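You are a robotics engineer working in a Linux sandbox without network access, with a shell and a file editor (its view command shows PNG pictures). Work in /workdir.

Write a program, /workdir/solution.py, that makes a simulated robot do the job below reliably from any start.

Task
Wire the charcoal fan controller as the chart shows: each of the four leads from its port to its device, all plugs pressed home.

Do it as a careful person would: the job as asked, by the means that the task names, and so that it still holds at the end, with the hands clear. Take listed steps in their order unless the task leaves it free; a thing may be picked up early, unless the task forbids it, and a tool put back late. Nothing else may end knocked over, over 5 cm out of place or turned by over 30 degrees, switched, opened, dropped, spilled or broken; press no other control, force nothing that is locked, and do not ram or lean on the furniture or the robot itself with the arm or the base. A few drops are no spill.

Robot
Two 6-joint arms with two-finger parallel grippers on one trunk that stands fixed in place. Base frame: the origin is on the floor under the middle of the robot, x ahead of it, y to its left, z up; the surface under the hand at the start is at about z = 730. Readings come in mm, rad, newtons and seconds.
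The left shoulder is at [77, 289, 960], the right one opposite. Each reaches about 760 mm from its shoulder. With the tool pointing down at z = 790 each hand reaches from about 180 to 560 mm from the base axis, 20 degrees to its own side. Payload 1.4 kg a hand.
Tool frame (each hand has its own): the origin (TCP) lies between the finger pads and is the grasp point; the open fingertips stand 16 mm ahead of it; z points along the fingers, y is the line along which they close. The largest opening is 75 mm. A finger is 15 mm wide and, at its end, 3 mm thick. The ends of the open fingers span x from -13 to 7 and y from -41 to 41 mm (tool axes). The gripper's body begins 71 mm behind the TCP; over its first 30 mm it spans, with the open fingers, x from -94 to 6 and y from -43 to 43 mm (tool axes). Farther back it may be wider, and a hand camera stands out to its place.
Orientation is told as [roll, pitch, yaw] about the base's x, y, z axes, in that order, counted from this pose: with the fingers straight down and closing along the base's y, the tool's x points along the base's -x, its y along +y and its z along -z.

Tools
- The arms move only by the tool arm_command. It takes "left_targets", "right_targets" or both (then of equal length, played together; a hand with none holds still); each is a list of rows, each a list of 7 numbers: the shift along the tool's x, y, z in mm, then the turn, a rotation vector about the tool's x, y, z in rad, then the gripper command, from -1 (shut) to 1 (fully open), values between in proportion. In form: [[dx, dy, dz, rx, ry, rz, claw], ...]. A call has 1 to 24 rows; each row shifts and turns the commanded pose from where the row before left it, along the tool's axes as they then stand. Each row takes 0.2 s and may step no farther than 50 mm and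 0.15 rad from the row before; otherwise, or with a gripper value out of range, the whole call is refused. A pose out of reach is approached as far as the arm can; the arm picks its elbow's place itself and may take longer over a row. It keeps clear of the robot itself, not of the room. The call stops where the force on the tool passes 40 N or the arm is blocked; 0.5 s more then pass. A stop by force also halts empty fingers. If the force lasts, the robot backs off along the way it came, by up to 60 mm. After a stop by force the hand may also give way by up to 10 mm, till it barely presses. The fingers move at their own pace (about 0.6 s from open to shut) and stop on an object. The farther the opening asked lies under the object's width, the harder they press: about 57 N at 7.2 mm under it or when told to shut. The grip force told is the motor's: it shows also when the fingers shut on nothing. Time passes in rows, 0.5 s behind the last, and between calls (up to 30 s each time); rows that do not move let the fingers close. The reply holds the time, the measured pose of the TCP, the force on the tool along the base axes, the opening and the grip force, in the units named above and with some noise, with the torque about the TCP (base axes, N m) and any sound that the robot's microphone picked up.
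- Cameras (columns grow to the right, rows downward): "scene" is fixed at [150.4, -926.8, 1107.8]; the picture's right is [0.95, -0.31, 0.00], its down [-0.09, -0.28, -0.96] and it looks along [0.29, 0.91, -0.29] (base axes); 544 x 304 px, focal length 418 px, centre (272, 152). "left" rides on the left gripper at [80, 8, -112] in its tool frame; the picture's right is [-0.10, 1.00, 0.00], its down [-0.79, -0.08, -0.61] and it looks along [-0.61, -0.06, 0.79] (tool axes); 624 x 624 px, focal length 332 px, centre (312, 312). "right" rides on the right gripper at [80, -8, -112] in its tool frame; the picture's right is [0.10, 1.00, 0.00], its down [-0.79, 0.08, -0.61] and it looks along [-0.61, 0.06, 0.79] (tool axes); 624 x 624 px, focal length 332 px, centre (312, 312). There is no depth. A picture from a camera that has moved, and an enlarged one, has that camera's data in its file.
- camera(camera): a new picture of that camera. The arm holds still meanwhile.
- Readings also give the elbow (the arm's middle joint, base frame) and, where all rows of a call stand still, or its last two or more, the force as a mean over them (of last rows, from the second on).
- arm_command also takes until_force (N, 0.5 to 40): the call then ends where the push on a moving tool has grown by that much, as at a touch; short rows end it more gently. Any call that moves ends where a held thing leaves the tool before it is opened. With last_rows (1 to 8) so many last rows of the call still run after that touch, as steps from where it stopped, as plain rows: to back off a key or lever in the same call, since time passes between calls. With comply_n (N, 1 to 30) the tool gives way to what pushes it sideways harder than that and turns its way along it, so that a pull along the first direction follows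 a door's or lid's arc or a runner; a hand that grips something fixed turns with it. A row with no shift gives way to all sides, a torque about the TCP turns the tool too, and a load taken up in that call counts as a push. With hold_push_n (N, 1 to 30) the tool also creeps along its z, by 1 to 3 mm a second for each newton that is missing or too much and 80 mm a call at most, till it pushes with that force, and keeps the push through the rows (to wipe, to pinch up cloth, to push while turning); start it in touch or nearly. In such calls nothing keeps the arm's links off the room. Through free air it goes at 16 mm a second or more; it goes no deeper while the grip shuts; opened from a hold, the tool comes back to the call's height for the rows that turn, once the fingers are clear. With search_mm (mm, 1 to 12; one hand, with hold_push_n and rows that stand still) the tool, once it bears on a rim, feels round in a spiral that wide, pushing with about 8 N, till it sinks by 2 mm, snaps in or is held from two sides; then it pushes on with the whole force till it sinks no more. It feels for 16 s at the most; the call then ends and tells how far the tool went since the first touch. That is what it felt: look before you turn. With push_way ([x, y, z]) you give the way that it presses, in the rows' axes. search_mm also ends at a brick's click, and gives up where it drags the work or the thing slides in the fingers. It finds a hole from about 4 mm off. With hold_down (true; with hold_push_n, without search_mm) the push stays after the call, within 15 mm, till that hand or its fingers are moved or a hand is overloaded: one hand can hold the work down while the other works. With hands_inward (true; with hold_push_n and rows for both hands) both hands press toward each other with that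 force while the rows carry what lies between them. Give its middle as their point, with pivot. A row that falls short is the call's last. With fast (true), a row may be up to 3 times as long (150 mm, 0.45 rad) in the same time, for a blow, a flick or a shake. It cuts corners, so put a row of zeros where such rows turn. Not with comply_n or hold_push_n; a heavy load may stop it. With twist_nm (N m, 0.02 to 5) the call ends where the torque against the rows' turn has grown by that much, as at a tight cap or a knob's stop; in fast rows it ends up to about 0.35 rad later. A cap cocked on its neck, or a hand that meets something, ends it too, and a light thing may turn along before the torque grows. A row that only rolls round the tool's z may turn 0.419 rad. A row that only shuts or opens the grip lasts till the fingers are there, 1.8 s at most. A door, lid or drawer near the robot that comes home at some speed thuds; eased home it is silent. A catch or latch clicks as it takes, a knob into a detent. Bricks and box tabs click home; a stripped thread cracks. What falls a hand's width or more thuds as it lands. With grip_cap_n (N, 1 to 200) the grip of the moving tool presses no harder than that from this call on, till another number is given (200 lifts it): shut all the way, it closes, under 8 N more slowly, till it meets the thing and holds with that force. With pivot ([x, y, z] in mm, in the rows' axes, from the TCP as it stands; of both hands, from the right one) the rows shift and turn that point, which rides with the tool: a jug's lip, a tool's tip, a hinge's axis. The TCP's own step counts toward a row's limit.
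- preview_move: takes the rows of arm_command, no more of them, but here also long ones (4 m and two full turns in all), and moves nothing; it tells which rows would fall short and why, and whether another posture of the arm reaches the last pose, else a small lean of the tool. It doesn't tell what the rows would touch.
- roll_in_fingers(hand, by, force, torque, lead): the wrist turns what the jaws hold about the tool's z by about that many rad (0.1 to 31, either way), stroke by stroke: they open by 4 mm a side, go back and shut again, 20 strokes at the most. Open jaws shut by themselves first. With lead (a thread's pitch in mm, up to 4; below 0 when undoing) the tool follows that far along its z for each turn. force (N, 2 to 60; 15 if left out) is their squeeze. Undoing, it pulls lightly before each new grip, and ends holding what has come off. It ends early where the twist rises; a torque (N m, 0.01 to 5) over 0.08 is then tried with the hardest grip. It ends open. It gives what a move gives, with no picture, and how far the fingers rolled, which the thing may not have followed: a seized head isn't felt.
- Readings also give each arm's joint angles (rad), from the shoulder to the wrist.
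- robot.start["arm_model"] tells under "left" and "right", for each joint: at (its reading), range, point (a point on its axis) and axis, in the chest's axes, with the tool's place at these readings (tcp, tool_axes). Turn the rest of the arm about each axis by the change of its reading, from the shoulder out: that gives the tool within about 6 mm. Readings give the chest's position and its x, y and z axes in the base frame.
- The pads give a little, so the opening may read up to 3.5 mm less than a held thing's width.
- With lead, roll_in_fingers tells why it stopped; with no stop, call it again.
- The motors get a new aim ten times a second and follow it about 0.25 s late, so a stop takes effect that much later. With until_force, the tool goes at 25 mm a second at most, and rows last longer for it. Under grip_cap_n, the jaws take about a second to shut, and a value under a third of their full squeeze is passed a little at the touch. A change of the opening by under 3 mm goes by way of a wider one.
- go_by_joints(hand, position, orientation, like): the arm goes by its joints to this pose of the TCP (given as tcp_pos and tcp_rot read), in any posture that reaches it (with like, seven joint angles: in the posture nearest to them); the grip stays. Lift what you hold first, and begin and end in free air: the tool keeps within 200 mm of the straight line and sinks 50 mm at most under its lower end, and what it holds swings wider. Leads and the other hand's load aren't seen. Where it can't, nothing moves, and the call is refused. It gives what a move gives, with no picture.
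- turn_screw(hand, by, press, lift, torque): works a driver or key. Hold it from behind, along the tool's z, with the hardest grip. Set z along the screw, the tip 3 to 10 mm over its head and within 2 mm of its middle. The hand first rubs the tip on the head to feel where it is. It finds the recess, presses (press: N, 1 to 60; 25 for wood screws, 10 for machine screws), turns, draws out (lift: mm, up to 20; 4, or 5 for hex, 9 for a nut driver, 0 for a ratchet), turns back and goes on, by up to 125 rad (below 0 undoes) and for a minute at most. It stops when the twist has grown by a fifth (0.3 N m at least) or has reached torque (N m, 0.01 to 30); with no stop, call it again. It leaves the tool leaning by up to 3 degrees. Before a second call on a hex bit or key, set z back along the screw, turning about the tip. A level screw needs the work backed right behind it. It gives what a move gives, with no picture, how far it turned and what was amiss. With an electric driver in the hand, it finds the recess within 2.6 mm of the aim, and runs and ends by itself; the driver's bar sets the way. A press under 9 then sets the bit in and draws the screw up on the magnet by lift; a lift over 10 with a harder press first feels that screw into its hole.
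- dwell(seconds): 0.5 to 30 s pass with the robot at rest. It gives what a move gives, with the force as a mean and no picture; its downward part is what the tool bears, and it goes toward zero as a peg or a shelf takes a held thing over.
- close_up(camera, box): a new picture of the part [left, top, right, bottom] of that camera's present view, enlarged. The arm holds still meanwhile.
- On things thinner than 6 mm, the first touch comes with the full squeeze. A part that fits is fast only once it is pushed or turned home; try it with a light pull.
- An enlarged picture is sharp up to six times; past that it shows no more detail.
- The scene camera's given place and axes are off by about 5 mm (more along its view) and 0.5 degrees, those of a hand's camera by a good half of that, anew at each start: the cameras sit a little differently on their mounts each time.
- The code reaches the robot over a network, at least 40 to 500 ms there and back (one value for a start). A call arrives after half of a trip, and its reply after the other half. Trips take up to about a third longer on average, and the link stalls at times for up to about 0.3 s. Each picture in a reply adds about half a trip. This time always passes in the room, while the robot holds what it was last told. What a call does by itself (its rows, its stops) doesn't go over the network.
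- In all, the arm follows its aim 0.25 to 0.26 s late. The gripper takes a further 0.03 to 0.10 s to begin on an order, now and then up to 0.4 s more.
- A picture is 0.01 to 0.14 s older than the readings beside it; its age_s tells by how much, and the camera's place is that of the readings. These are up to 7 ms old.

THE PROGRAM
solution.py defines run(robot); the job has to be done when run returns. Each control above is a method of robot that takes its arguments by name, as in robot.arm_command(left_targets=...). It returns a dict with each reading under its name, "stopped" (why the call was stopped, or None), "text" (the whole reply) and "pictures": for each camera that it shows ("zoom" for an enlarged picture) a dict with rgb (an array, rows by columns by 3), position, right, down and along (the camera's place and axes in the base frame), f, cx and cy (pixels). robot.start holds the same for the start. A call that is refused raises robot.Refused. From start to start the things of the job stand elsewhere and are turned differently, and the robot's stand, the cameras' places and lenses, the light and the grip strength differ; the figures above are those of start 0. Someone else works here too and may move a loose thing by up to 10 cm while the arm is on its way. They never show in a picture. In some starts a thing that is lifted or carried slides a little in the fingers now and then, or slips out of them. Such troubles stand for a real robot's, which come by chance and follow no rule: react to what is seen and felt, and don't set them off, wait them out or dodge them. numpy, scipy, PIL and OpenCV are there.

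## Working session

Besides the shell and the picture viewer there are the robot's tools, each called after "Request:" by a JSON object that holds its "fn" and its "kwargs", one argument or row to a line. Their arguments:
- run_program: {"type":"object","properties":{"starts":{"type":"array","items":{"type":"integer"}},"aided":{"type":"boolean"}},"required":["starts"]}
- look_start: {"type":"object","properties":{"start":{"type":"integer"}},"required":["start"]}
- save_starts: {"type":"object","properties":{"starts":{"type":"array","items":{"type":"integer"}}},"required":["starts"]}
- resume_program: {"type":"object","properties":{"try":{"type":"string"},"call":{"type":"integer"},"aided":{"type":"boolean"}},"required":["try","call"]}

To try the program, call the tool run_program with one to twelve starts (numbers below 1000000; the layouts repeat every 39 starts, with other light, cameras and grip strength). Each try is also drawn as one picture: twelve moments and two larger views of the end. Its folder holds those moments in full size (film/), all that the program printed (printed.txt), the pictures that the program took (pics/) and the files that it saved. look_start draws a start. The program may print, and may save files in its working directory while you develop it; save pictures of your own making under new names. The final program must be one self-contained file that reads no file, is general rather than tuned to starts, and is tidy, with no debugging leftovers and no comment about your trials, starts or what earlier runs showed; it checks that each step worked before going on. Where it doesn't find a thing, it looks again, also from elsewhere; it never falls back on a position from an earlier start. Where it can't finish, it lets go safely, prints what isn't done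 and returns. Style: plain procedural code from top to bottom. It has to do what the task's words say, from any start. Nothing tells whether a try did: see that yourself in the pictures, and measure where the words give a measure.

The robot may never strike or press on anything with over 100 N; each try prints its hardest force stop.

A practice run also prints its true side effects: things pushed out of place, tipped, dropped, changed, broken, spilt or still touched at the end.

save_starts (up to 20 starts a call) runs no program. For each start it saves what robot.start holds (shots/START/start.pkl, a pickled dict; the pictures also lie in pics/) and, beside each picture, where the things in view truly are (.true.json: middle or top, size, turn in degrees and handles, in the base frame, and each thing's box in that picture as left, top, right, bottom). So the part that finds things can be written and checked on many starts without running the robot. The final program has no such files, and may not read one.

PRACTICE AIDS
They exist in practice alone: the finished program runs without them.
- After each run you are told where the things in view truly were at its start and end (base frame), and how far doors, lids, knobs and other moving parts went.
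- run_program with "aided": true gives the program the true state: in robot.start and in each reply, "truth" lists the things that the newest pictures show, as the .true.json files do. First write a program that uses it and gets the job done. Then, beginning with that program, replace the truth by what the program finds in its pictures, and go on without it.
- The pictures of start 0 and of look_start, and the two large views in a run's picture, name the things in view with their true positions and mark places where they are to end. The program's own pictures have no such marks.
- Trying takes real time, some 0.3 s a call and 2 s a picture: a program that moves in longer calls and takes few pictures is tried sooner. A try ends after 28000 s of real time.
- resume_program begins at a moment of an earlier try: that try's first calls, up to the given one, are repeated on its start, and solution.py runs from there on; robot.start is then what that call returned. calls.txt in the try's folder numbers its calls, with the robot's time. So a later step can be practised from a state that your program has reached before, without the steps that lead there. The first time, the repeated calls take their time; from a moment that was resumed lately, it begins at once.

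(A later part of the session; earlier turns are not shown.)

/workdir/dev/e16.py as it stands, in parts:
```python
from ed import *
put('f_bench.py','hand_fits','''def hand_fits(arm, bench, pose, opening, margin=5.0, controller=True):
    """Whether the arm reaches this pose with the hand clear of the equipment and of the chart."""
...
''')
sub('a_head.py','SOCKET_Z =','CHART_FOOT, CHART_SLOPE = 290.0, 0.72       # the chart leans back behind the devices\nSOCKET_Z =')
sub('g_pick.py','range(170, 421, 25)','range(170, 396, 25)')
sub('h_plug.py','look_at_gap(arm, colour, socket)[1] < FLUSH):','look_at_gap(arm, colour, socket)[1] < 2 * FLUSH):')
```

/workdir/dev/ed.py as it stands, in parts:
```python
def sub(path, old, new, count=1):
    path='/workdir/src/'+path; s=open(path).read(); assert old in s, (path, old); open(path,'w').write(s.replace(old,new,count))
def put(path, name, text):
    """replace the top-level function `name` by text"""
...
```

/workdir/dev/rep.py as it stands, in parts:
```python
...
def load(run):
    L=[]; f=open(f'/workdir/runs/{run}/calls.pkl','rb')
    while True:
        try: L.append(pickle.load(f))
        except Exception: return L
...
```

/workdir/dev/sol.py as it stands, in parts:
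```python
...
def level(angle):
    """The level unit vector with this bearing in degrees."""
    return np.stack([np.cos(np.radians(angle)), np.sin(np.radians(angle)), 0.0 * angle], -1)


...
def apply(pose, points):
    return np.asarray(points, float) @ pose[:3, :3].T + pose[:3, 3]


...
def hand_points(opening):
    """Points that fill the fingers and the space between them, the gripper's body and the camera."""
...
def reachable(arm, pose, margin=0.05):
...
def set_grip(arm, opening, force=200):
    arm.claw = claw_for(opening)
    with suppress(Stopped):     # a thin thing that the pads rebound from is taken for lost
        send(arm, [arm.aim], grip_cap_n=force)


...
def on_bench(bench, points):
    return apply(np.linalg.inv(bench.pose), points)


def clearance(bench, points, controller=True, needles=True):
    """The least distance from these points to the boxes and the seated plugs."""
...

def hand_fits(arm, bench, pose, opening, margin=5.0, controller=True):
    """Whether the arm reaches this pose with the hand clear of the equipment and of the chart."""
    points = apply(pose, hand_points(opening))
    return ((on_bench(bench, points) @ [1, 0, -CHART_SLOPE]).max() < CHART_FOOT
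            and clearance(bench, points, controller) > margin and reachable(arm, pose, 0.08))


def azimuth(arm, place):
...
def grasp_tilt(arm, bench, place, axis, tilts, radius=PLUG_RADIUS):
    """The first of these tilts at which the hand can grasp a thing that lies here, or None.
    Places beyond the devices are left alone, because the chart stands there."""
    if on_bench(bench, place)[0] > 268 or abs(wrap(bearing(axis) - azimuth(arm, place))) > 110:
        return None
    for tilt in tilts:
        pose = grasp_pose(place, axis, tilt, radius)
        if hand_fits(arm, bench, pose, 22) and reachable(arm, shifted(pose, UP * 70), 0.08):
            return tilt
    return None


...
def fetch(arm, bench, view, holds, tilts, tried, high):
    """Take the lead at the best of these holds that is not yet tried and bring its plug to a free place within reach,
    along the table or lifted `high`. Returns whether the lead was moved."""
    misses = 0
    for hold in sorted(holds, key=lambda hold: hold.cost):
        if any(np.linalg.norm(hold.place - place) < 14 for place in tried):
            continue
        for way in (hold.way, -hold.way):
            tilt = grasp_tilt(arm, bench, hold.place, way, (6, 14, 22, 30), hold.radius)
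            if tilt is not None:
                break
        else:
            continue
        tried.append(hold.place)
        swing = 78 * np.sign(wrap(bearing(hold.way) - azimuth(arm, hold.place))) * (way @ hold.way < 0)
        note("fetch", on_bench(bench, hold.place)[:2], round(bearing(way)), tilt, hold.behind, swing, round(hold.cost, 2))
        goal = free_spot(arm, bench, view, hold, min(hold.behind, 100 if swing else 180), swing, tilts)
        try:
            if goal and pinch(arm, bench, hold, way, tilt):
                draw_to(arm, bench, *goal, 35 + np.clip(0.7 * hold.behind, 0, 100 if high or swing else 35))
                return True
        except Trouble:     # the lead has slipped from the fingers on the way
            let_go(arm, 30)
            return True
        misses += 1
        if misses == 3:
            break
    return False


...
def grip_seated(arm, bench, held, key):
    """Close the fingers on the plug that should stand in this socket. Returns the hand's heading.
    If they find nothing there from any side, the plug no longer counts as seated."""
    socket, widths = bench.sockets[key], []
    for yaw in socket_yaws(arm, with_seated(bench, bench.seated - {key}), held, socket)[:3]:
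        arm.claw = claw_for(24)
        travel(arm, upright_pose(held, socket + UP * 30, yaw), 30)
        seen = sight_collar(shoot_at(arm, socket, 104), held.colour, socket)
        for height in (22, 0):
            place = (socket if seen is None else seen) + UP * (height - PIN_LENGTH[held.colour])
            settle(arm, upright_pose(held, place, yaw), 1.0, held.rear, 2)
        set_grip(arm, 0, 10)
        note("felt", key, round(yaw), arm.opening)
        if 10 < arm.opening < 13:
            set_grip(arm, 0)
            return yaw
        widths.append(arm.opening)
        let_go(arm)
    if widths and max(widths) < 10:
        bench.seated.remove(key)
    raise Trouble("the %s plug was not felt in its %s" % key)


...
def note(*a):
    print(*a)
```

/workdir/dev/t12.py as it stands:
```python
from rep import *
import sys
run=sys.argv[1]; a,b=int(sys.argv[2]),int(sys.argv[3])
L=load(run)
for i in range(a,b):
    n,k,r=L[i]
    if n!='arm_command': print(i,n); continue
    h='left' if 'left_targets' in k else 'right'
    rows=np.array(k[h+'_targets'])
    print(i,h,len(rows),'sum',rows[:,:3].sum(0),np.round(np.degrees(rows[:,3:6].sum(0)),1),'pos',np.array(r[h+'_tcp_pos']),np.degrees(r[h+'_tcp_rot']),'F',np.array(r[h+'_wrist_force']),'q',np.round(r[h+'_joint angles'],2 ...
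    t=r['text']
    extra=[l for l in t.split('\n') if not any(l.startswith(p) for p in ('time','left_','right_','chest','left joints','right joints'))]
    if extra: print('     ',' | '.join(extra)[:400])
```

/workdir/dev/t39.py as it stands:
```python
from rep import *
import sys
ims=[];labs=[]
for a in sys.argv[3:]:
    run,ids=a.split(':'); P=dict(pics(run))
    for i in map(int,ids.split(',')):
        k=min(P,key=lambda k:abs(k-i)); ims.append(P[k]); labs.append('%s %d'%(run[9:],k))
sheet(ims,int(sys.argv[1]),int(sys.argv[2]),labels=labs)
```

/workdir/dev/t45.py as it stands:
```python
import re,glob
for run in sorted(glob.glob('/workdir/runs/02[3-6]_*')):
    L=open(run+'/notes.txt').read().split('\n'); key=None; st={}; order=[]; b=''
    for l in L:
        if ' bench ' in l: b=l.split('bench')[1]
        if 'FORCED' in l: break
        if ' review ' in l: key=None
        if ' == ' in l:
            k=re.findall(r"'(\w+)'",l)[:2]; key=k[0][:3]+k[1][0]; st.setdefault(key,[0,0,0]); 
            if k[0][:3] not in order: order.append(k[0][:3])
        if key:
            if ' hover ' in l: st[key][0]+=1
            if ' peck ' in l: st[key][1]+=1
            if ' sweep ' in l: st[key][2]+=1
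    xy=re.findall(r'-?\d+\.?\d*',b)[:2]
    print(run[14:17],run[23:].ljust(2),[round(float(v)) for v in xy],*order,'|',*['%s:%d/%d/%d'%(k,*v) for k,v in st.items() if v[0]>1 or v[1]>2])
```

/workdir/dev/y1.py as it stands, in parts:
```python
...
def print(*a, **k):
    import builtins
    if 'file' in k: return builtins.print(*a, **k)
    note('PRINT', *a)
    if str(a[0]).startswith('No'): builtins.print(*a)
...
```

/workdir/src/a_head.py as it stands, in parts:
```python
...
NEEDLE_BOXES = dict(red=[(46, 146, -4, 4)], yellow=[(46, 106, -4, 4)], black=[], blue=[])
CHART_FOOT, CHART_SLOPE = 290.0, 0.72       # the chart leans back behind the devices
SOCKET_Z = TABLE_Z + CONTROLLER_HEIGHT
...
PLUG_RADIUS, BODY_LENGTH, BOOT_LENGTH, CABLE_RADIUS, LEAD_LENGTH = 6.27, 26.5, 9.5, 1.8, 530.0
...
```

Request:
{"fn": "run_program", "kwargs": {
  "starts": [15,21,13,22,2,26,16,11,32,33,34,37],
  "aided": true
}}

```text
start 15: the program ran to its end; ended at 730 s after 597 calls; force stops 0; side effects: none; picture: runs/027_start15/film.png
truly, at the start (base frame, mm): red lead middle [455.0, -437.0, 733.0]; red plug middle [604.0, -419.0, 736.0], turned -92.0 degrees; red plug middle [602.0, -467.0, 736.0], turned -93.0 degrees; black lead middle [391.0, 271.0, 734.0]; black plug middle [535.0, 301.0, 736.0], turned -87.0 degrees; black plug middle [538.0, 253.0, 736.0], turned -88.0 degrees; yellow lead middle [417.0, -411.0, 733.0]; yellow plug middle [538.0, -336.0, 736.0], turned -74.0 degrees; yellow plug middle [572.0, -379.0, 736.0], turned -68.0 degrees; blue lead middle [416.0, 236.0, 733.0]; blue plug middle [563.0, 203.0, 736.0], turned -113.0 degrees; blue plug middle [537.0, 159.0, 736.0], turned -99.0 degrees; caddy knob middle [282.0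, 615.0, 758.0], turned -90.0 degrees; table caddy middle [392.0, 655.0, 761.0], turned -90.0 degrees
truly, at the end (base frame, mm): red lead middle [300.0, -147.0, 781.0]; red plug middle [430.0, -150.0, 771.0], turned -74.0 degrees; black lead middle [297.0, 76.0, 791.0]; black plug middle [285.0, -60.0, 779.0], turned -151.0 degrees; black plug middle [430.0, 90.0, 783.0], turned 104.0 degrees; yellow lead middle [307.0, -214.0, 771.0]; yellow plug middle [430.0, -240.0, 771.0], turned -104.0 degrees; yellow plug middle [285.0, -100.0, 778.0], turned -30.0 degrees; blue lead middle [315.0, -23.0, 790.0]; blue plug middle [285.0, -140.0, 779.0], turned -150.0 degrees; blue plug middle [430.0, -25.0, 779.0], turned -76.0 degrees; table caddy middle [392.0, 655.0, 761.0], turned -90.0 degrees

start 21: the program ran to its end; ended at 915 s after 630 calls; force stops 0; side effects: none; picture: runs/027_start21/film.png
truly, at the start (base frame, mm): red lead middle [341.0, -375.0, 732.0]; red plug middle [489.0, -400.0, 736.0], turned -109.0 degrees; red plug middle [473.0, -446.0, 736.0], turned -109.0 degrees; black lead middle [518.0, 285.0, 732.0]; black plug middle [641.0, 368.0, 736.0], turned -65.0 degrees; black plug middle [661.0, 324.0, 736.0], turned -66.0 degrees; yellow lead middle [426.0, -261.0, 732.0]; yellow plug middle [580.0, -253.0, 736.0], turned -111.0 degrees; yellow plug middle [562.0, -297.0, 736.0], turned -111.0 degrees; blue lead middle [440.0, 222.0, 733.0]; blue plug middle [583.0, 255.0, 736.0], turned -80.0 degrees; caddy knob middle [332.0, 665.0, 758.0], turned -90.0 degrees; table caddy middle [442.0, 705.0, 761.0], turned -90.0 degrees
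truly, at the end (base frame, mm): red lead middle [344.0, -92.0, 789.0]; red plug middle [480.0, -100.0, 771.0], turned -74.0 degrees; red plug middle [335.0, 30.0, 777.0], turned -44.0 degrees; black lead middle [362.0, 93.0, 805.0]; black plug middle [480.0, 140.0, 783.0], turned -106.0 degrees; black plug middle [335.0, -10.0, 779.0], turned -165.0 degrees; yellow lead middle [351.0, -161.0, 771.0]; yellow plug middle [480.0, -190.0, 771.0], turned -76.0 degrees; yellow plug middle [335.0, -50.0, 777.0], turned -164.0 degrees; blue lead middle [354.0, 1.0, 811.0]; blue plug middle [480.0, 25.0, 779.0], turned -106.0 degrees; blue plug middle [334.0, -90.0, 779.0], turned -136.0 degrees; caddy knob middle [332.0, 665.0, 758.0], turned -90.0 degrees; table caddy middle [442.0, 705.0, 761.0], turned -90.0 degrees

start 13: the program ran to its end; ended at 1095 s after 776 calls; force stops 0; side effects: none; picture: runs/027_start13/film.png
truly, at the start (base frame, mm): red lead middle [387.0, -441.0, 732.0]; red plug middle [527.0, -387.0, 736.0], turned -78.0 degrees; red plug middle [537.0, -434.0, 736.0], turned -78.0 degrees; black lead middle [621.0, 196.0, 751.0]; black plug middle [759.0, 226.0, 736.0], turned -85.0 degrees; yellow lead middle [538.0, -248.0, 732.0]; yellow plug middle [656.0, -151.0, 736.0], turned -79.0 degrees; yellow plug middle [665.0, -198.0, 736.0], turned -79.0 degrees; blue lead middle [491.0, 299.0, 732.0]; blue plug middle [637.0, 280.0, 736.0], turned -107.0 degrees; blue plug middle [623.0, 234.0, 736.0], turned -107.0 degrees; caddy knob middle [382.0, 665.0, 758.0], turned -90.0 degrees; table caddy middle [492.0, 705.0, 761.0], turned -90.0 degrees
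truly, at the end (base frame, mm): red lead middle [406.0, -111.0, 810.0]; red plug middle [530.0, -100.0, 771.0], turned -72.0 degrees; red plug middle [385.0, 30.0, 777.0], turned -133.0 degrees; black lead middle [409.0, 76.0, 791.0]; black plug middle [385.0, -10.0, 779.0], turned -17.0 degrees; black plug middle [530.0, 140.0, 783.0], turned 44.0 degrees; yellow lead middle [415.0, -168.0, 788.0]; yellow plug middle [385.0, -50.0, 777.0], turned -74.0 degrees; yellow plug middle [530.0, -190.0, 771.0], turned -105.0 degrees; blue lead middle [391.0, 15.0, 802.0]; blue plug middle [385.0, -90.0, 779.0], turned -46.0 degrees; blue plug middle [530.0, 25.0, 779.0], turned -106.0 degrees; table caddy middle [492.0, 705.0, 761.0], turned -90.0 degrees

start 22: the program ran to its end; ended at 934 s after 638 calls; force stops 0; side effects: none; picture: runs/027_start22/film.png
truly, at the start (base frame, mm): red lead middle [395.0, -434.0, 732.0]; red plug middle [543.0, -403.0, 736.0], turned -87.0 degrees; red plug middle [545.0, -451.0, 736.0], turned -87.0 degrees; black lead middle [418.0, 279.0, 732.0]; black plug middle [522.0, 385.0, 736.0], turned -54.0 degrees; black plug middle [550.0, 346.0, 736.0], turned -54.0 degrees; yellow lead middle [389.0, -254.0, 732.0]; yellow plug middle [538.0, -237.0, 736.0], turned -93.0 degrees; yellow plug middle [536.0, -285.0, 736.0], turned -93.0 degrees; blue lead middle [473.0, 175.0, 750.0]; blue plug middle [598.0, 243.0, 736.0], turned -76.0 degrees; blue plug middle [610.0, 196.0, 736.0], turned -76.0 degrees
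truly, at the end (base frame, mm): red lead middle [303.0, -88.0, 787.0]; red plug middle [430.0, -100.0, 771.0], turned -75.0 degrees; black lead middle [305.0, 111.0, 788.0]; black plug middle [285.0, -10.0, 779.0], turned -30.0 degrees; black plug middle [430.0, 140.0, 783.0], turned -76.0 degrees; yellow lead middle [306.0, -170.0, 789.0]; yellow plug middle [430.0, -190.0, 771.0], turned -75.0 degrees; yellow plug middle [285.0, -50.0, 778.0], turned -29.0 degrees; blue lead middle [452.0, 135.0, 780.0]; blue plug middle [430.0, 25.0, 779.0], turned -95.0 degrees; blue plug middle [608.0, 196.0, 736.0], turned -83.0 degrees; caddy knob middle [282.0, 665.0, 758.0], turned -90.0 degrees; table caddy middle [392.0, 705.0, 761.0], turned -90.0 degrees
Not done: the blue lead is not plugged into its port.

start 2: the program ran to its end; ended at 981 s after 663 calls; force stops 0; side effects: none; picture: runs/027_start2/film.png
truly, at the start (base frame, mm): red lead middle [311.0, -489.0, 732.0]; red plug middle [452.0, -438.0, 736.0], turned -79.0 degrees; red plug middle [461.0, -486.0, 736.0], turned -79.0 degrees; black lead middle [309.0, 280.0, 733.0]; black plug middle [437.0, 357.0, 736.0], turned -67.0 degrees; black plug middle [452.0, 311.0, 736.0], turned -69.0 degrees; yellow lead middle [382.0, -327.0, 732.0]; yellow plug middle [527.0, -276.0, 736.0], turned -90.0 degrees; yellow plug middle [527.0, -324.0, 736.0], turned -90.0 degrees; blue lead middle [413.0, 221.0, 732.0]; blue plug middle [558.0, 204.0, 736.0], turned -106.0 degrees; blue plug middle [547.0, 157.0, 736.0], turned -106.0 degrees; caddy knob middle [282.0, 615.0, 758.0], turned -90.0 degrees; table caddy middle [392.0, 655.0, 761.0], turned -90.0 degrees
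truly, at the end (base frame, mm): red lead middle [310.0, -141.0, 786.0]; red plug middle [430.0, -150.0, 771.0], turned -74.0 degrees; red plug middle [285.0, -20.0, 777.0], turned -27.0 degrees; black lead middle [306.0, 66.0, 780.0]; black plug middle [285.0, -60.0, 780.0], turned -150.0 degrees; black plug middle [430.0, 90.0, 783.0], turned -106.0 degrees; yellow lead middle [301.0, -216.0, 775.0]; yellow plug middle [430.0, -240.0, 771.0], turned -105.0 degrees; yellow plug middle [285.0, -100.0, 777.0], turned 3.0 degrees; blue lead middle [301.0, -27.0, 789.0]; blue plug middle [285.0, -140.0, 780.0], turned -150.0 degrees; blue plug middle [430.0, -25.0, 779.0], turned -76.0 degrees; caddy knob middle [282.0, 615.0, 758.0], turned -90.0 degrees; table caddy middle [392.0, 655.0, 761.0], turned -90.0 degrees

start 26: the program ran to its end; ended at 932 s after 558 calls; force stops 0; side effects: none; picture: runs/027_start26/film.png
truly, at the start (base frame, mm): red lead middle [284.0, -474.0, 732.0]; red plug middle [421.0, -412.0, 736.0], turned -75.0 degrees; red plug middle [433.0, -459.0, 736.0], turned -75.0 degrees; black lead middle [287.0, 232.0, 732.0]; black plug middle [424.0, 287.0, 736.0], turned -78.0 degrees; black plug middle [435.0, 240.0, 736.0], turned -78.0 degrees; yellow lead middle [406.0, -307.0, 733.0]; yellow plug middle [518.0, -214.0, 736.0], turned -91.0 degrees; yellow plug middle [517.0, -262.0, 736.0], turned -91.0 degrees; blue lead middle [373.0, 242.0, 735.0]; blue plug middle [518.0, 225.0, 736.0], turned -106.0 degrees; blue plug middle [504.0, 178.0, 736.0], turned -106.0 degrees; caddy knob middle [282.0, 615.0, 758.0], turned -90.0 degrees; table caddy middle [392.0, 655.0, 761.0], turned -90.0 degrees
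truly, at the end (base frame, mm): red lead middle [294.0, -142.0, 788.0]; red plug middle [430.0, -150.0, 771.0], turned -74.0 degrees; red plug middle [285.0, -20.0, 777.0], turned -44.0 degrees; black lead middle [301.0, 57.0, 794.0]; black plug middle [285.0, -60.0, 779.0], turned -151.0 degrees; black plug middle [430.0, 90.0, 783.0], turned -106.0 degrees; yellow lead middle [376.0, -208.0, 765.0]; yellow plug middle [430.0, -240.0, 771.0], turned -76.0 degrees; yellow plug middle [285.0, -100.0, 777.0], turned -32.0 degrees; blue lead middle [319.0, -27.0, 790.0]; blue plug middle [285.0, -140.0, 779.0], turned -166.0 degrees; blue plug middle [430.0, -25.0, 779.0], turned -76.0 degrees; table caddy middle [392.0, 655.0, 761.0], turned -90.0 degrees

start 16: the program ran to its end; ended at 726 s after 514 calls; force stops 0; side effects: none; picture: runs/027_start16/film.png
truly, at the start (base frame, mm): red lead middle [353.0, -449.0, 731.0]; red plug middle [467.0, -352.0, 736.0], turned -58.0 degrees; red plug middle [493.0, -392.0, 736.0], turned -58.0 degrees; black lead middle [454.0, 413.0, 732.0]; black plug middle [605.0, 399.0, 736.0], turned -124.0 degrees; black plug middle [578.0, 359.0, 736.0], turned -124.0 degrees; yellow lead middle [418.0, -276.0, 732.0]; yellow plug middle [568.0, -286.0, 736.0], turned -103.0 degrees; yellow plug middle [557.0, -333.0, 736.0], turned -103.0 degrees; blue lead middle [401.0, 195.0, 732.0]; caddy knob middle [332.0, 665.0, 758.0], turned -90.0 degrees; table caddy middle [442.0, 705.0, 761.0], turned -90.0 degrees
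truly, at the end (base frame, mm): red lead middle [347.0, -94.0, 792.0]; red plug middle [480.0, -100.0, 771.0], turned -104.0 degrees; black lead middle [351.0, 101.0, 797.0]; black plug middle [335.0, -10.0, 779.0], turned -150.0 degrees; black plug middle [480.0, 140.0, 783.0], turned -76.0 degrees; yellow lead middle [356.0, -164.0, 776.0]; yellow plug middle [480.0, -190.0, 771.0], turned -104.0 degrees; yellow plug middle [335.0, -50.0, 777.0], turned -58.0 degrees; blue lead middle [348.0, 21.0, 796.0]; blue plug middle [335.0, -90.0, 779.0], turned -136.0 degrees; blue plug middle [480.0, 25.0, 779.0], turned -76.0 degrees; table caddy middle [442.0, 705.0, 761.0], turned -90.0 degrees

start 11: the program ran to its end; ended at 823 s after 592 calls; force stops 0; side effects: none; picture: runs/027_start11/film.png
truly, at the start (base frame, mm): red lead middle [575.0, -381.0, 732.0]; red plug middle [715.0, -326.0, 736.0], turned -78.0 degrees; red plug middle [725.0, -373.0, 736.0], turned -78.0 degrees; black lead middle [460.0, 378.0, 732.0]; black plug middle [606.0, 351.0, 736.0], turned -110.0 degrees; black plug middle [590.0, 305.0, 736.0], turned -110.0 degrees; yellow lead middle [440.0, -274.0, 732.0]; yellow plug middle [581.0, -214.0, 736.0], turned -90.0 degrees; yellow plug middle [581.0, -262.0, 736.0], turned -90.0 degrees; blue lead middle [428.0, 245.0, 732.0]; caddy knob middle [332.0, 665.0, 758.0], turned -90.0 degrees; table caddy middle [442.0, 705.0, 761.0], turned -90.0 degrees
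truly, at the end (base frame, mm): red lead middle [335.0, -85.0, 779.0]; red plug middle [480.0, -100.0, 771.0], turned 76.0 degrees; red plug middle [335.0, 30.0, 777.0], turned 135.0 degrees; black lead middle [358.0, 114.0, 790.0]; black plug middle [335.0, -10.0, 779.0], turned -45.0 degrees; black plug middle [480.0, 140.0, 783.0], turned -106.0 degrees; yellow lead middle [334.0, -159.0, 780.0]; yellow plug middle [480.0, -190.0, 771.0], turned 106.0 degrees; yellow plug middle [335.0, -50.0, 777.0], turned 151.0 degrees; blue lead middle [348.0, 20.0, 795.0]; blue plug middle [335.0, -90.0, 779.0], turned -121.0 degrees; blue plug middle [480.0, 25.0, 779.0], turned -76.0 degrees; caddy knob middle [332.0, 665.0, 758.0], turned -90.0 degrees; table caddy middle [442.0, 705.0, 761.0], turned -90.0 degrees

start 32: the program ran to its end; ended at 991 s after 586 calls; force stops 0; side effects: none; picture: runs/027_start32/film.png
truly, at the start (base frame, mm): red lead middle [490.0, -398.0, 732.0]; red plug middle [640.0, -387.0, 736.0], turned -95.0 degrees; red plug middle [636.0, -435.0, 736.0], turned -95.0 degrees; black lead middle [582.0, 286.0, 732.0]; black plug middle [728.0, 230.0, 736.0], turned -119.0 degrees; black plug middle [686.0, 200.0, 736.0], turned -105.0 degrees; yellow lead middle [459.0, -254.0, 732.0]; yellow plug middle [611.0, -242.0, 736.0], turned -122.0 degrees; yellow plug middle [586.0, -283.0, 736.0], turned -122.0 degrees; blue lead middle [486.0, 267.0, 733.0]; caddy knob middle [332.0, 665.0, 758.0], turned -90.0 degrees; table caddy middle [442.0, 705.0, 761.0], turned -90.0 degrees
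truly, at the end (base frame, mm): red lead middle [340.0, -52.0, 786.0]; red plug middle [335.0, 30.0, 777.0], turned -99.0 degrees; red plug middle [480.0, -100.0, 771.0], turned -74.0 degrees; black lead middle [370.0, 96.0, 786.0]; black plug middle [335.0, -10.0, 779.0], turned -105.0 degrees; black plug middle [480.0, 140.0, 783.0], turned -106.0 degrees; yellow lead middle [344.0, -134.0, 773.0]; yellow plug middle [480.0, -190.0, 771.0], turned -105.0 degrees; yellow plug middle [335.0, -50.0, 777.0], turned 106.0 degrees; blue lead middle [368.0, 34.0, 793.0]; blue plug middle [335.0, -91.0, 780.0], turned 150.0 degrees; blue plug middle [480.0, 25.0, 779.0], turned -136.0 degrees; table caddy middle [442.0, 705.0, 761.0], turned -90.0 degrees

start 33: the program ran to its end; ended at 895 s after 549 calls; force stops 0; side effects: none; picture: runs/027_start33/film.png
truly, at the start (base frame, mm): red lead middle [503.0, -359.0, 732.0]; red plug middle [642.0, -304.0, 736.0], turned -77.0 degrees; red plug middle [653.0, -351.0, 736.0], turned -77.0 degrees; black lead middle [375.0, 394.0, 732.0]; black plug middle [525.0, 415.0, 736.0], turned -108.0 degrees; black plug middle [510.0, 369.0, 736.0], turned -108.0 degrees; yellow lead middle [359.0, -259.0, 732.0]; yellow plug middle [507.0, -279.0, 736.0], turned -107.0 degrees; yellow plug middle [493.0, -325.0, 736.0], turned -107.0 degrees; blue lead middle [406.0, 233.0, 732.0]; blue plug middle [548.0, 274.0, 736.0], turned -83.0 degrees; caddy knob middle [282.0, 665.0, 758.0], turned -90.0 degrees; table caddy middle [392.0, 705.0, 761.0], turned -90.0 degrees
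truly, at the end (base frame, mm): red lead middle [317.0, -87.0, 781.0]; red plug middle [285.0, 30.0, 777.0], turned 90.0 degrees; red plug middle [430.0, -100.0, 771.0], turned -75.0 degrees; black lead middle [298.0, 107.0, 797.0]; black plug middle [285.0, -10.0, 780.0], turned -150.0 degrees; black plug middle [430.0, 140.0, 783.0], turned -106.0 degrees; yellow lead middle [307.0, -168.0, 782.0]; yellow plug middle [430.0, -190.0, 771.0], turned -104.0 degrees; yellow plug middle [285.0, -50.0, 777.0], turned -44.0 degrees; blue lead middle [301.0, 23.0, 791.0]; blue plug middle [285.0, -89.0, 779.0], turned -151.0 degrees; blue plug middle [430.0, 25.0, 779.0], turned -76.0 degrees; caddy knob middle [282.0, 665.0, 758.0], turned -90.0 degrees; table caddy middle [392.0, 705.0, 761.0], turned -90.0 degrees

start 34: the program ran to its end; ended at 701 s after 547 calls; force stops 0; side effects: none; picture: runs/027_start34/film.png
truly, at the start (base frame, mm): red lead middle [365.0, -505.0, 731.0]; red plug middle [483.0, -414.0, 736.0], turned -61.0 degrees; red plug middle [507.0, -456.0, 736.0], turned -61.0 degrees; black lead middle [350.0, 338.0, 732.0]; black plug middle [501.0, 357.0, 736.0], turned -109.0 degrees; black plug middle [486.0, 311.0, 736.0], turned -109.0 degrees; yellow lead middle [422.0, -305.0, 732.0]; yellow plug middle [575.0, -323.0, 736.0], turned -122.0 degrees; yellow plug middle [550.0, -363.0, 736.0], turned -122.0 degrees; blue lead middle [410.0, 161.0, 732.0]; blue plug middle [546.0, 192.0, 736.0], turned -73.0 degrees; blue plug middle [561.0, 145.0, 736.0], turned -73.0 degrees; caddy knob middle [282.0, 615.0, 758.0], turned -90.0 degrees; table caddy middle [392.0, 655.0, 761.0], turned -90.0 degrees
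truly, at the end (base frame, mm): red lead middle [291.0, -136.0, 795.0]; red plug middle [430.0, -150.0, 771.0], turned -104.0 degrees; black lead middle [299.0, 57.0, 796.0]; black plug middle [430.0, 90.0, 783.0], turned -106.0 degrees; yellow lead middle [290.0, -228.0, 784.0]; yellow plug middle [285.0, -100.0, 777.0], turned -179.0 degrees; yellow plug middle [430.0, -240.0, 771.0], turned -105.0 degrees; blue lead middle [299.0, -28.0, 814.0]; blue plug middle [285.0, -141.0, 779.0], turned -120.0 degrees; blue plug middle [430.0, -25.0, 779.0], turned -105.0 degrees; table caddy middle [392.0, 655.0, 761.0], turned -90.0 degrees

start 37: the program ran to its end; ended at 826 s after 661 calls; force stops 0; side effects: none; picture: runs/027_start37/film.png
truly, at the start (base frame, mm): red lead middle [374.0, -319.0, 732.0]; red plug middle [508.0, -388.0, 736.0], turned -126.0 degrees; red plug middle [479.0, -427.0, 736.0], turned -126.0 degrees; black lead middle [484.0, 283.0, 735.0]; black plug middle [618.0, 340.0, 736.0], turned -75.0 degrees; black plug middle [630.0, 292.0, 736.0], turned -75.0 degrees; yellow lead middle [494.0, -238.0, 742.0]; yellow plug middle [642.0, -242.0, 736.0], turned -101.0 degrees; yellow plug middle [633.0, -289.0, 736.0], turned -101.0 degrees; blue lead middle [362.0, 298.0, 732.0]; blue plug middle [507.0, 266.0, 736.0], turned -112.0 degrees; blue plug middle [489.0, 221.0, 736.0], turned -112.0 degrees; caddy knob middle [282.0, 665.0, 758.0], turned -90.0 degrees; table caddy middle [392.0, 705.0, 761.0], turned -90.0 degrees
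truly, at the end (base frame, mm): red lead middle [293.0, -107.0, 800.0]; red plug middle [430.0, -100.0, 771.0], turned -74.0 degrees; red plug middle [285.0, 30.0, 777.0], turned -74.0 degrees; black lead middle [305.0, 86.0, 811.0]; black plug middle [430.0, 140.0, 783.0], turned 43.0 degrees; black plug middle [285.0, -10.0, 779.0], turned -31.0 degrees; yellow lead middle [317.0, -144.0, 781.0]; yellow plug middle [430.0, -190.0, 771.0], turned 106.0 degrees; blue lead middle [304.0, 18.0, 784.0]; blue plug middle [430.0, 25.0, 779.0], turned -105.0 degrees; blue plug middle [285.0, -90.0, 780.0], turned 179.0 degrees; table caddy middle [392.0, 705.0, 761.0], turned -90.0 degrees
```

```bash
cd /workdir/dev; python t43.py $(cd ../runs; ls -d 027_*) 2>&1 | cut -c1-200; sed -i 's/02\[3-6\]_/027_/' t45.py; python t45.py; grep -h PRINT ../runs/027_*/notes.txt | cut -d' ' -f3- | sort | uniq -c
```

```text
027_start11 rev [535] forced@547 t752 +0 +0 +0 +1 -0 -0 -0 -0 | end t823 +0 +0 +0 +0 -0 -0 -0 -0 | PRINT All four leads are conne
027_start13 rev [758] | end t1094 +0 +0 +0 +0 -0 -0 -0 -0 | PRINT All four leads are conne
027_start15 rev [511] forced@522 t631 +0 +0 +0 +0 -0 +1 -0 -0 | end t729 +0 +0 +0 +0 -0 +1 -0 -0 | PRINT All four leads are conne
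027_start16 rev [452] forced@466 t646 +0 +0 +0 +0 -0 -0 -0 -0 | end t725 +0 +0 +0 +0 -0 -0 -0 -0 | PRINT All four leads are conne
027_start2 rev [522] forced@605 t873 +0 +0 +0 +0 -0 -0 +1 -0 | end t980 +0 +0 +0 +0 -0 -0 +1 +1 | PRINT All four leads are conne
027_start21 rev [575] forced@586 t840 +0 +0 +0 +0 -0 -0 -0 -0 | end t914 +0 +0 +0 +0 -0 -0 -0 -0 | PRINT All four leads are conne
027_start22 rev [453] | end t933 +0 +0 +0 +0 -0 +1 +99 -0 | PRINT Not done: the blue lead 
027_start26 rev [486] forced@495 t811 +0 +0 +0 +0 -0 -0 -0 -0 | end t932 +0 +0 +0 +0 -0 -0 -0 -0 | PRINT All four leads are conne
027_start32 rev [530] forced@541 t904 +0 +0 +0 +0 -0 -0 +1 -0 | end t990 +0 +0 +0 +0 -0 -0 +1 -0 | PRINT All four leads are conne
027_start33 rev [493] forced@505 t815 +0 +0 +0 +0 -0 -0 -0 +1 | end t894 +0 +0 +0 +0 -0 -0 -0 +1 | PRINT All four leads are conne
027_start34 rev [479] forced@494 t620 +0 +0 +0 +0 -0 -0 -0 -0 | end t701 +0 +0 +0 +0 -0 -0 -0 -0 | PRINT All four leads are conne
027_start37 rev [603] forced@614 t758 +0 +0 +0 +0 -0 -0 +1 -0 | end t826 +0 +0 +0 +0 -0 -0 +1 -0 | PRINT All four leads are conne
027 11 [335, -26] yel red blu bla |
027 13 [386, -38] yel red bla blu |
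027 15 [284, -80] yel red blu bla | redp:2/1/0
027 16 [335, -35] yel red blu bla |
027 2  [285, -77] yel red blu bla | yelp:2/2/0 redp:2/6/0
027 21 [334, -31] yel red blu bla | yelp:2/2/0
027 22 [285, -38] yel red blu bla |
027 26 [284, -86] yel red blu bla | yelp:1/4/0 blup:2/1/1
027 32 [335, -33] yel red bla blu | blup:3/2/2
027 33 [284, -31] yel red blu bla |
027 34 [284, -86] yel red bla blu |
027 37 [283, -38] yel red blu bla | yelp:2/2/0 blap:2/1/1
     11 All four leads are connected.
      1 Not done: the blue lead is not plugged into its port.
     12 left hand, plug_in: no plug could be taken
      1 right hand, plug_in: the fingers did not close on the plug
      1 right hand, press_again: the red plug was not felt in its port
```

```bash
cd /workdir/dev; for r in ../runs/027_*; do echo -n "${r:17}: "; sed -n '/FORCED/,$p' $r/notes.txt | grep -E "==|felt|home|sweep|PRINT|gap" | sed '/review/,$d' | awk '{ $1=""; printf "%s;", $0}' | sed "s/[(',)]//g; s/forced//g" | cut -c1-200; echo; done
```

```text
11:  == black port ; felt black port -61 11.4; gap black 0.0 0.0; == black device ; felt black device -1 11.4; gap black 0.5 0.5; gap black 0.9 0.9; gap black 0.4 4.3; gap blue 0.0 0.0; gap blue 0.0 0.0; 

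13: 
15:  == red port ; felt red port 75 11.2; gap red 0.0 inf; sweep 70 0; home 0 19 snap 15.0 0 0; gap red 1.0 1.0; == blue device ; felt blue device 0 11.6; gap blue 0.2 0.2; gap black 0.7 0.7; gap black 0.

16:  == black port ; felt black port -60 11.6; gap black 0.0 0.0; == red device ; felt red device 0 11.2; gap red 0.0 0.0; gap black 0.9 0.9; gap black 0.0 0.0; gap blue 0.0 0.0; gap blue 2.3 8.2; gap red

2:  == red port ; felt red port 75 13.3; felt red port 90 13.3; felt red port 105 13.3; PRINT right hand press_again: the red plug was not felt in its port; == blue device ; felt blue device 0 11.5; gap 

21:  == blue port ; felt blue port -60 11.0; gap blue 0.0 0.0; == yellow device ; felt yellow device 0 11.6; gap yellow 0.0 0.0; gap black 0.0 0.0; gap black 0.0 0.0; gap blue 0.0 0.0; gap blue 0.0 0.0; g

22: 
26:  == blue port ; felt blue port -75 11.5; gap blue 0.0 0.0; == yellow device ; felt yellow device 0 13.6; felt yellow device 25 13.3; felt yellow device -25 11.5; gap yellow 0.6 0.6; gap black 0.9 0.9;

32:  == red port ; felt red port -25 11.3; gap red 0.0 0.0; == blue device ; felt blue device 0 11.7; gap blue 0.4 0.4; gap black 0.0 inf; gap black 0.0 0.0; gap blue 0.0 0.0; gap blue 0.0 0.0; gap red 0.

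33:  == blue port ; felt blue port -75 11.6; gap blue 0.0 0.0; == black device ; felt black device 0 11.2; gap black 0.0 0.0; gap black 0.0 0.0; gap black 0.0 0.0; gap blue 0.0 0.7; gap blue 0.4 0.4; gap 

34:  == blue port ; felt blue port -75 11.4; gap blue 0.0 0.0; == blue device ; felt blue device 0 11.4; gap blue 0.3 0.3; gap black 0.0 inf; gap black 0.8 4.3; gap blue 0.0 0.0; gap blue 0.5 3.1; gap red

37:  == yellow port ; felt yellow port 75 11.5; gap yellow 0.0 0.0; == blue device ; felt blue device 0 11.5; gap blue 0.2 0.2; gap black 0.5 0.5; gap black 0.0 inf; gap blue 0.0 inf; gap blue 0.0 0.0; ga
```

```bash
cd /workdir/dev; grep -n "== ('blue', 'device')" ../runs/027_start22/notes.txt; sed -n "/== ('blue', 'device')/,\$p" ../runs/027_start22/notes.txt | grep -vE "push|held|pin |collar|peck|miss|gap" | sed 's/np.float64//g; s/array//g; s/  */ /g' | cut -c1-170 | head -40
```

```text
80:235 == ('blue', 'device') 22 [15, 22, 29, 35] t 344.4
235 == ('blue', 'device') 22 [15, 22, 29, 35] t 344.4
239 survey blue 6 [(1.0, ([308., 226.]), 13, 41), (1.0, ([296., 273.]), 14, 42)]
239 fetch [266.5 264.6] 13 14 33.5 0.0 -2.15
239 spot [220. 320.]
241 aim 1.0 0 -1 0 2
248 pinched 3.1 7.8
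251 laid 3.1 7.7
257 survey blue 3 [(1.0, ([223., 320.]), 10, 19)]
260 survey blue 6 [(1.0, ([223., 320.]), 10, 19), (1.0, ([311., 228.]), 13, 60)]
262 room 19.5 tilt 15 [222.5 322.3 6.1]
269 down [-2.3 -1.9 0.6] 1.0 -3.1 0.0
275 down [ 2.2 -1.1 -0.5] 1.0 -2.4 0.0
283 grip 7.0 [58. 83. 36.] -73 22
296 hover 0 [-0.3 -1.1 -0.9] [-0.1 -0.3 -0.5]
302 home 0 16 snap 11.7 0 0
308 == ('blue', 'port') 22 [15, 22, 29, 35] t 446.4
312 survey blue 2 []
315 survey blue 3 [(1.0, ([308., 230.]), 6, 60)]
318 survey blue 1 []
321 survey blue 4 [(1.0, ([308., 230.]), 6, 60)]
321 PRINT left hand, plug_in: no plug could be taken
323 == ('blue', 'port') 22 [15, 22, 29, 35] t 468.2
326 survey blue 1 []
329 survey blue 3 [(1.0, ([309., 230.]), 6, 60)]
332 survey blue 1 []
335 survey blue 4 [(1.0, ([308., 230.]), 6, 60)]
335 PRINT left hand, plug_in: no plug could be taken
337 == ('blue', 'port') 22 [15, 22, 29, 35] t 488.9
340 survey blue 1 []
343 survey blue 4 [(1.0, ([308., 230.]), 6, 60)]
347 survey blue 2 []
350 survey blue 4 [(1.0, ([308., 230.]), 6, 60)]
350 PRINT left hand, plug_in: no plug could be taken
352 == ('black', 'device') 22 [15, 22, 29, 35] t 510.3
356 survey black 12 [(1.0, ([225., 409.]), 36, 42), (1.0, ([253., 370.]), 34, 42)]
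358 room 42.0 tilt 15 [252. 371.8 4.7]
366 down [1.3 1.4 1.2] 0.96 -2.4 0.0
373 grip 7.3 [58. 83. 36.] -76 22
386 hover 0 [ 1.9 1.4 -2.6] [ 1.6 -1. -2.2]
395 home 0 16 snap 11.5 0 0
```

```bash
cd /workdir/dev; python t39.py 3 420 027_start22:236,252,258,309,313,319
```

```text
(no output)
```

View /workdir/view/t.png

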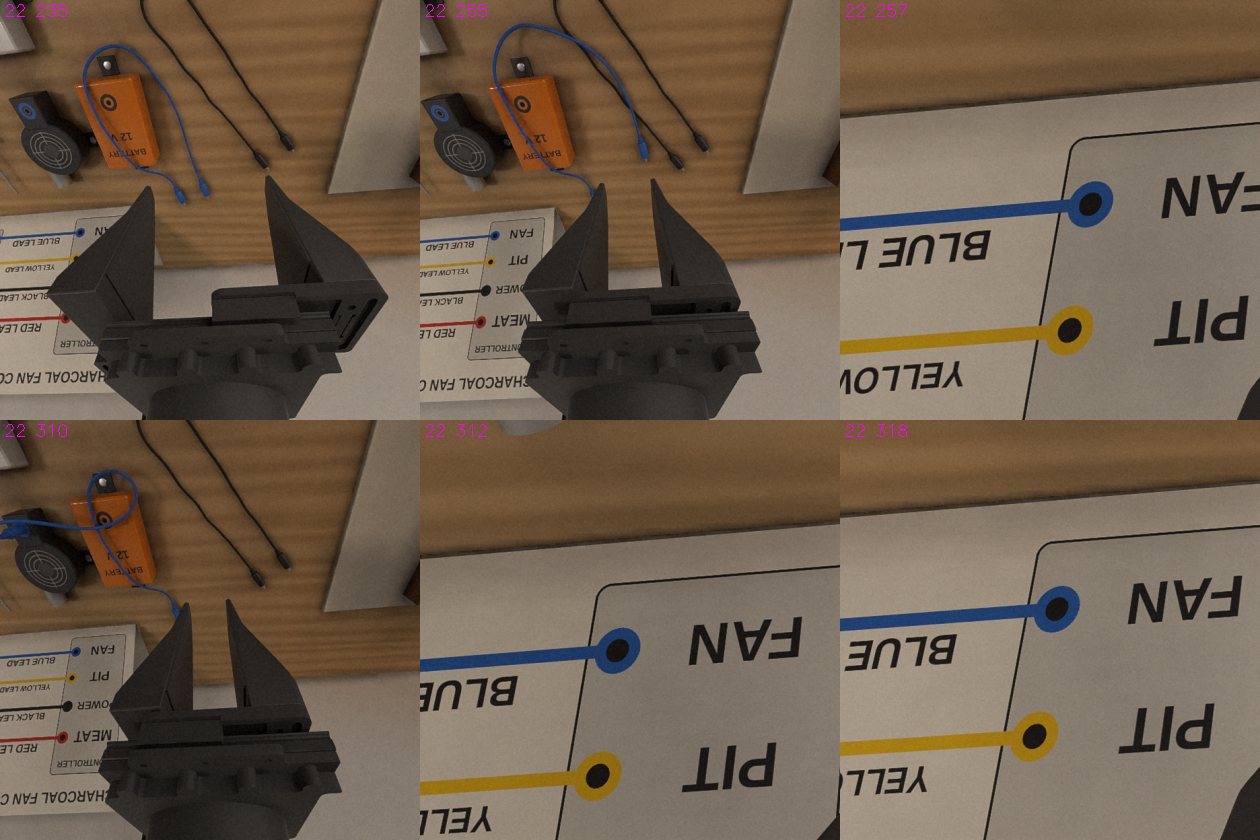

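```bash
cd /workdir/dev; cat > t50.py <<'E'
import re,glob,collections,sys
C=collections.defaultdict(lambda:[0,0]); F=collections.defaultdict(list); X=[]
for run in sorted(glob.glob('/workdir/runs/02[4-9]_*')):
    tilt=None
    for l in open(run+'/notes.txt'):
        if ' == ' in l or ' review ' in l:
            if tilt: C[tilt][0]+=1
            tilt=None
        m=re.search(r'room \S+ tilt (\d+)',l)
        if m: tilt=int(m.group(1))
        if ' fetch ' in l: tilt=None
        if 'PRINT' in l and tilt: C[tilt][1]+=1; F[tilt].append(run[14:17]+'_'+run[23:]+':'+l.split(':')[-1].strip()[4:24]); tilt=None
print(dict(C)); 
for k in F: print(k,F[k])
E
python t50.py; grep -E "felt" ../runs/027_start2/notes.txt ../runs/027_start26/notes.txt | cut -c12-; python t12.py 027_start2 612 618 | cut -c1-200
```

```text
{15: [330, 17], 29: [11, 1], 35: [4, 1], 22: [26, 5]}
15 ['024_13:PRINT The black lead', '024_17:PRINT The black lead', '024_2:PRINT All four leads', '024_23:PRINT The red lead h', '024_3:PRINT The red lead h', '024_36:PRINT The red lead h', '024_38:PRINT The red lead h', '024_4:PRINT The black lead', '024_5:PRINT The red lead h', '025_14:held thing left the ', '025_14:arm was blocked; the', '025_15:pin did not find the', '025_15:arm was blocked; the', '025_15:pin did not find the', '026_10:pin did not find the', '026_26:ve was out of reach', '026_28:fingers did not clos']
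22 ['024_18:se is out of reach', '024_18:se is out of reach', '024_18:se is out of reach', '024_25:PRINT The yellow lea', '024_8:PRINT The red lead h']
35 ['024_18:PRINT The blue lead ']
29 ['027_13:fingers did not clos']
_start2/notes.txt:556 felt ('blue', 'port') -75 12.6
_start2/notes.txt:612 felt ('red', 'port') 75 13.3
_start2/notes.txt:621 felt ('red', 'port') 90 13.3
_start2/notes.txt:630 felt ('red', 'port') 105 13.3
_start2/notes.txt:632 PRINT right hand, press_again: the red plug was not felt in its port
_start2/notes.txt:642 felt ('blue', 'device') 0 11.5
_start26/notes.txt:503 felt ('blue', 'port') -75 11.5
_start26/notes.txt:520 felt ('yellow', 'device') 0 13.6
_start26/notes.txt:529 felt ('yellow', 'device') 25 13.3
_start26/notes.txt:538 felt ('yellow', 'device') -25 11.5
612 right 1 sum [0. 0. 0.] [-0. -0.  0.] pos [277.7 -11.3 799.6] [  0.1 -24.9  74.9] F [-0.2 -0.2  1.4] q [0.89, 0.38, 0.0, 2.16, 0.2, 1.4, -0.38]
613 right 1 sum [0. 0. 0.] [-0. -0.  0.] pos [278.2 -11.7 799.6] [  0.2 -24.9  74.8] F [-1.5 -0.7  2.2] q [0.89, 0.38, 0.0, 2.16, 0.2, 1.4, -0.38]
614 right 9 sum [ -28.4    0.6 -118.7] [ 0.3 -0.4 -0. ] pos [267.9 -35.9 908.8] [  0.7 -23.7  74.6] F [-0.5  0.1 -2.2] q [0.87, 0.09, 0.0, 2.02, 0.65, 1.39, -0.4]
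615 right 8 sum [11.1 -4.3 74.3] [ -5.2   0.3 -13.9] pos [280.8 -13.6 850.1] [ -1.2 -24.8  89.8] F [-0.2 -0.6  0.2] q [0.87, 0.27, 0.0, 2.06, 0.46, 1.32, -0.65]
616 close_up
617 right 2 sum [10.   5.9 26.5] [-0.9  0.4 -0.4] pos [276.9 -12.4 820.3] [ -0.7 -24.2  90.1] F [-0.4 -0.7  0.6] q [0.88, 0.34, 0.0, 2.1, 0.36, 1.32, -0.65]
```

```bash
cd /workdir/dev; sed -n '/^5[12][0-9] review/,/FORCED/p' ../runs/027_start2/notes.txt | grep -vE "collar|pin " | sed "s/[(',)]//g" | cut -c1-70 | tr '\n' ';'; echo; python t27.py 027_start2 027_start32 027_start26 027_start37 | cut -c1-250; python - <<'E'
from rep import *
L=load('027_start2')
print([ (i,L[i][2].get('left_opening')) for i in range(554,566)])
E
```

```text
522 review right -35 [black device black port blue device blue port re;523   gap black 1.1 1.1;524   gap black 0.0 0.0;525   gap blue 0.0 1.6;526   gap blue 0.0 inf;527   gap red 0.0 0.0;528   gap red 0.7 0.7;529   gap yellow 0.2 0.2;530   gap yellow 0.5 0.5;531 review right 0 [black device blue device blue port];532   gap black 0.9 0.9;533   gap blue 0.0 0.0;534   gap blue 0.8 5.4;535 review right -70 [blue port];536   gap blue 0.0 inf;537 review right -18 [blue port];538   gap blue 0.0 inf;540 review left -35 [blue port];541   gap blue 0.0 inf;542 review left 0 [blue port];543   gap blue 0.7 4.2;544 review left -70 [blue port];545   gap blue 0.0 inf;546 review left -18 [blue port];547   gap blue 0.5 3.1;556 felt blue port -75 12.6;563   gap blue 0.0 inf;569   sweep 70 0;577 hover -75 [-1.4 -3.6  1.2] [-1.3 -5.2  0.7];583 peck [ 0.1 -0.7 -2.1];584   miss [-1.7 -0.5] -2.6 True;589 home 0 19 snap 13.5 -6 0;593   gap blue 0.0 0.0;597 review right -35 [black device black port blue device red device r;598   gap black 1.1 1.1;599   gap black 0.0 0.0;600   gap blue 0.0 0.9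;601   gap red 0.0 0.0;602   gap red 0.2 0.2;603   gap yellow 0.0 0.0;604   gap yellow 0.7 0.7;605 FORCED;
027_start2 redd:16N @196 +0.0..+0.0 | blud:16N @350 +0.0..+0.0 | blup:22N @404 +1.6..+0.6 | blad:16N @458 +0.0..+0.0 | blap:16N @514 -0.4..+0.6
027_start32 yeld:16N @79 +0.0..+0.0 | yelp:16N @126 -0.4..-0.4 | redd:16N @209 +0.0..+0.0 | redp:16N @259 -0.4..-0.4 | blad:16N @347 +0.0..+0.0 | blap:16N @391 -0.4..-0.4 | blud:16N @441 +0.0..+0.0 | blup:16N @522 +0.6..+0.6
027_start26 yeld:16N @96 +0.0..+0.0 | yelp:22N @194 -0.4..-0.4 | redd:16N @239 +0.0..+0.0 | redp:16N @282 -0.4..-0.4 | blud:16N @329 +0.0..+0.0 | blup:16N @387 -0.4..-0.4 | blad:16N @433 +0.0..+0.0 | blap:16N @478 -0.4..-0.4
027_start37 yeld:16N @117 +0.0..+0.0 | redd:16N @264 +0.0..+0.0 | redp:16N @311 -0.4..-0.4 | blud:16N @372 +0.0..+0.0 | blup:16N @450 -0.4..+0.6 | blad:16N @540 +0.0..+0.0 | blap:16N @595 -0.4..-0.4
[(554, 23.7), (555, 23.7), (556, 12.6), (557, 11.1), (558, None), (559, 10.7), (560, 10.7), (561, 10.7), (562, 10.7), (563, None), (564, 10.7), (565, 10.7)]
```

```bash
cd /workdir/dev; cat > e17.py <<'E'
from ed import *
put('f_bench.py','hand_fits','''def hand_fits(arm, bench, pose, opening, margin=5.0, controller=True):
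    """Whether the arm reaches this pose with the hand clear of the equipment, and its body clear of the chart."""
    hand = hand_points(opening)
    body = on_bench(bench, apply(pose, hand[hand[:, 2] < -55]))
    return ((body[:, 0] - CHART_SLOPE * body[:, 2]).max() < CHART_FOOT
            and clearance(bench, apply(pose, hand), controller) > margin and reachable(arm, pose, 0.08))
''')
sub('a_head.py','CHART_FOOT, CHART_SLOPE = 290.0','CHART_FOOT, CHART_SLOPE = 282.0')
sub('g_pick.py','''    """The first of these tilts at which the hand can grasp a thing that lies here, or None.
    Places beyond the devices are left alone, because the chart stands there."""
    if on_bench(bench, place)[0] > 268 or abs(''','''    """The first of these tilts at which the hand can grasp a thing that lies here, or None."""
    if abs(''')
sub('g_pick.py','(6, 14, 22, 30), hold.radius','(6, 14, 22, 30, 38), hold.radius')
sub('h_plug.py','''        note("felt", key, round(yaw), arm.opening)
        if 10 < arm.opening < 13:
            set_grip(arm, 0)
            return yaw
        widths.append(arm.opening)
''','''        if 10 < arm.opening < 15:
            set_grip(arm, 0)
        note("felt", key, round(yaw), arm.opening)
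        if 9.5 < arm.opening < 12.5:
            return yaw
        widths.append(arm.opening)
''')
sub('h_plug.py','max(widths) < 10:','max(widths) < 9.5:')
E
python e17.py; cd ..; ./build.sh y2; cd dev; python t14.py 027_start22; cat > t51.py <<'E'
from rep import *
import sol
sol.note=lambda *a: None
arms,bench,cal,views=pickle.load(open('/workdir/runs/027_start22/views.pkl','rb'))
arm=arms[0]
for y in (230,330,430):
  for hd in (0,30,-30,70):
    print(y,hd,[grasp_tilt(arm,bench,apply(bench.pose,[x,y,6]),level(hd),(15,22,29,35)) for x in range(240,380,15)],[grasp_tilt(arm,bench,apply(bench.pose,[x,y,2]),level(hd),(6,14,22,30,38),CABLE_RADIUS) for x in range(240,380,15)])
E
python t51.py | sed 's/None/-/g'
```

```text
027_start22 [284.8 -37.5 730.6] 236
230 0 [-, -, -, 15, 22, 29, -, -, -, -] [-, -, -, 14, 22, 30, -, -, -, -]
230 30 [-, -, -, 22, 29, -, -, -, -, -] [-, -, 14, 22, 30, -, -, -, -, -]
230 -30 [-, -, -, -, 29, 35, -, -, -, -] [-, -, -, -, 30, 38, -, -, -, -]
230 70 [-, -, 15, 15, -, -, -, -, -, -] [-, 6, 6, 14, -, -, -, -, -, -]
330 0 [15, 15, 15, 15, 22, 29, 35, -, -, -] [6, 6, 14, 14, 22, 30, 38, -, -, -]
330 30 [15, 15, 15, 22, 29, 35, -, -, -, -] [6, 14, 14, 22, 30, 38, -, -, -, -]
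330 -30 [15, 15, 15, 22, 29, 35, -, -, -, -] [6, 14, 14, 22, 30, 38, -, -, -, -]
330 70 [15, 15, 15, 15, 22, -, -, -, -, -] [6, 6, 6, 14, 22, -, -, -, -, -]
430 0 [15, 15, 15, 15, 22, 29, 35, -, -, -] [6, 6, 14, 14, 22, 30, 38, -, -, -]
430 30 [15, 15, 15, 22, 29, 35, -, -, -, -] [6, 14, 14, 22, 30, 38, -, -, -, -]
430 -30 [15, 15, 15, 22, 29, 35, -, -, -, -] [6, 14, 14, 22, 30, 38, -, -, -, -]
430 70 [15, 15, 15, 15, 22, -, -, -, -, -] [6, 6, 6, 14, 22, -, -, -, -, -]
```

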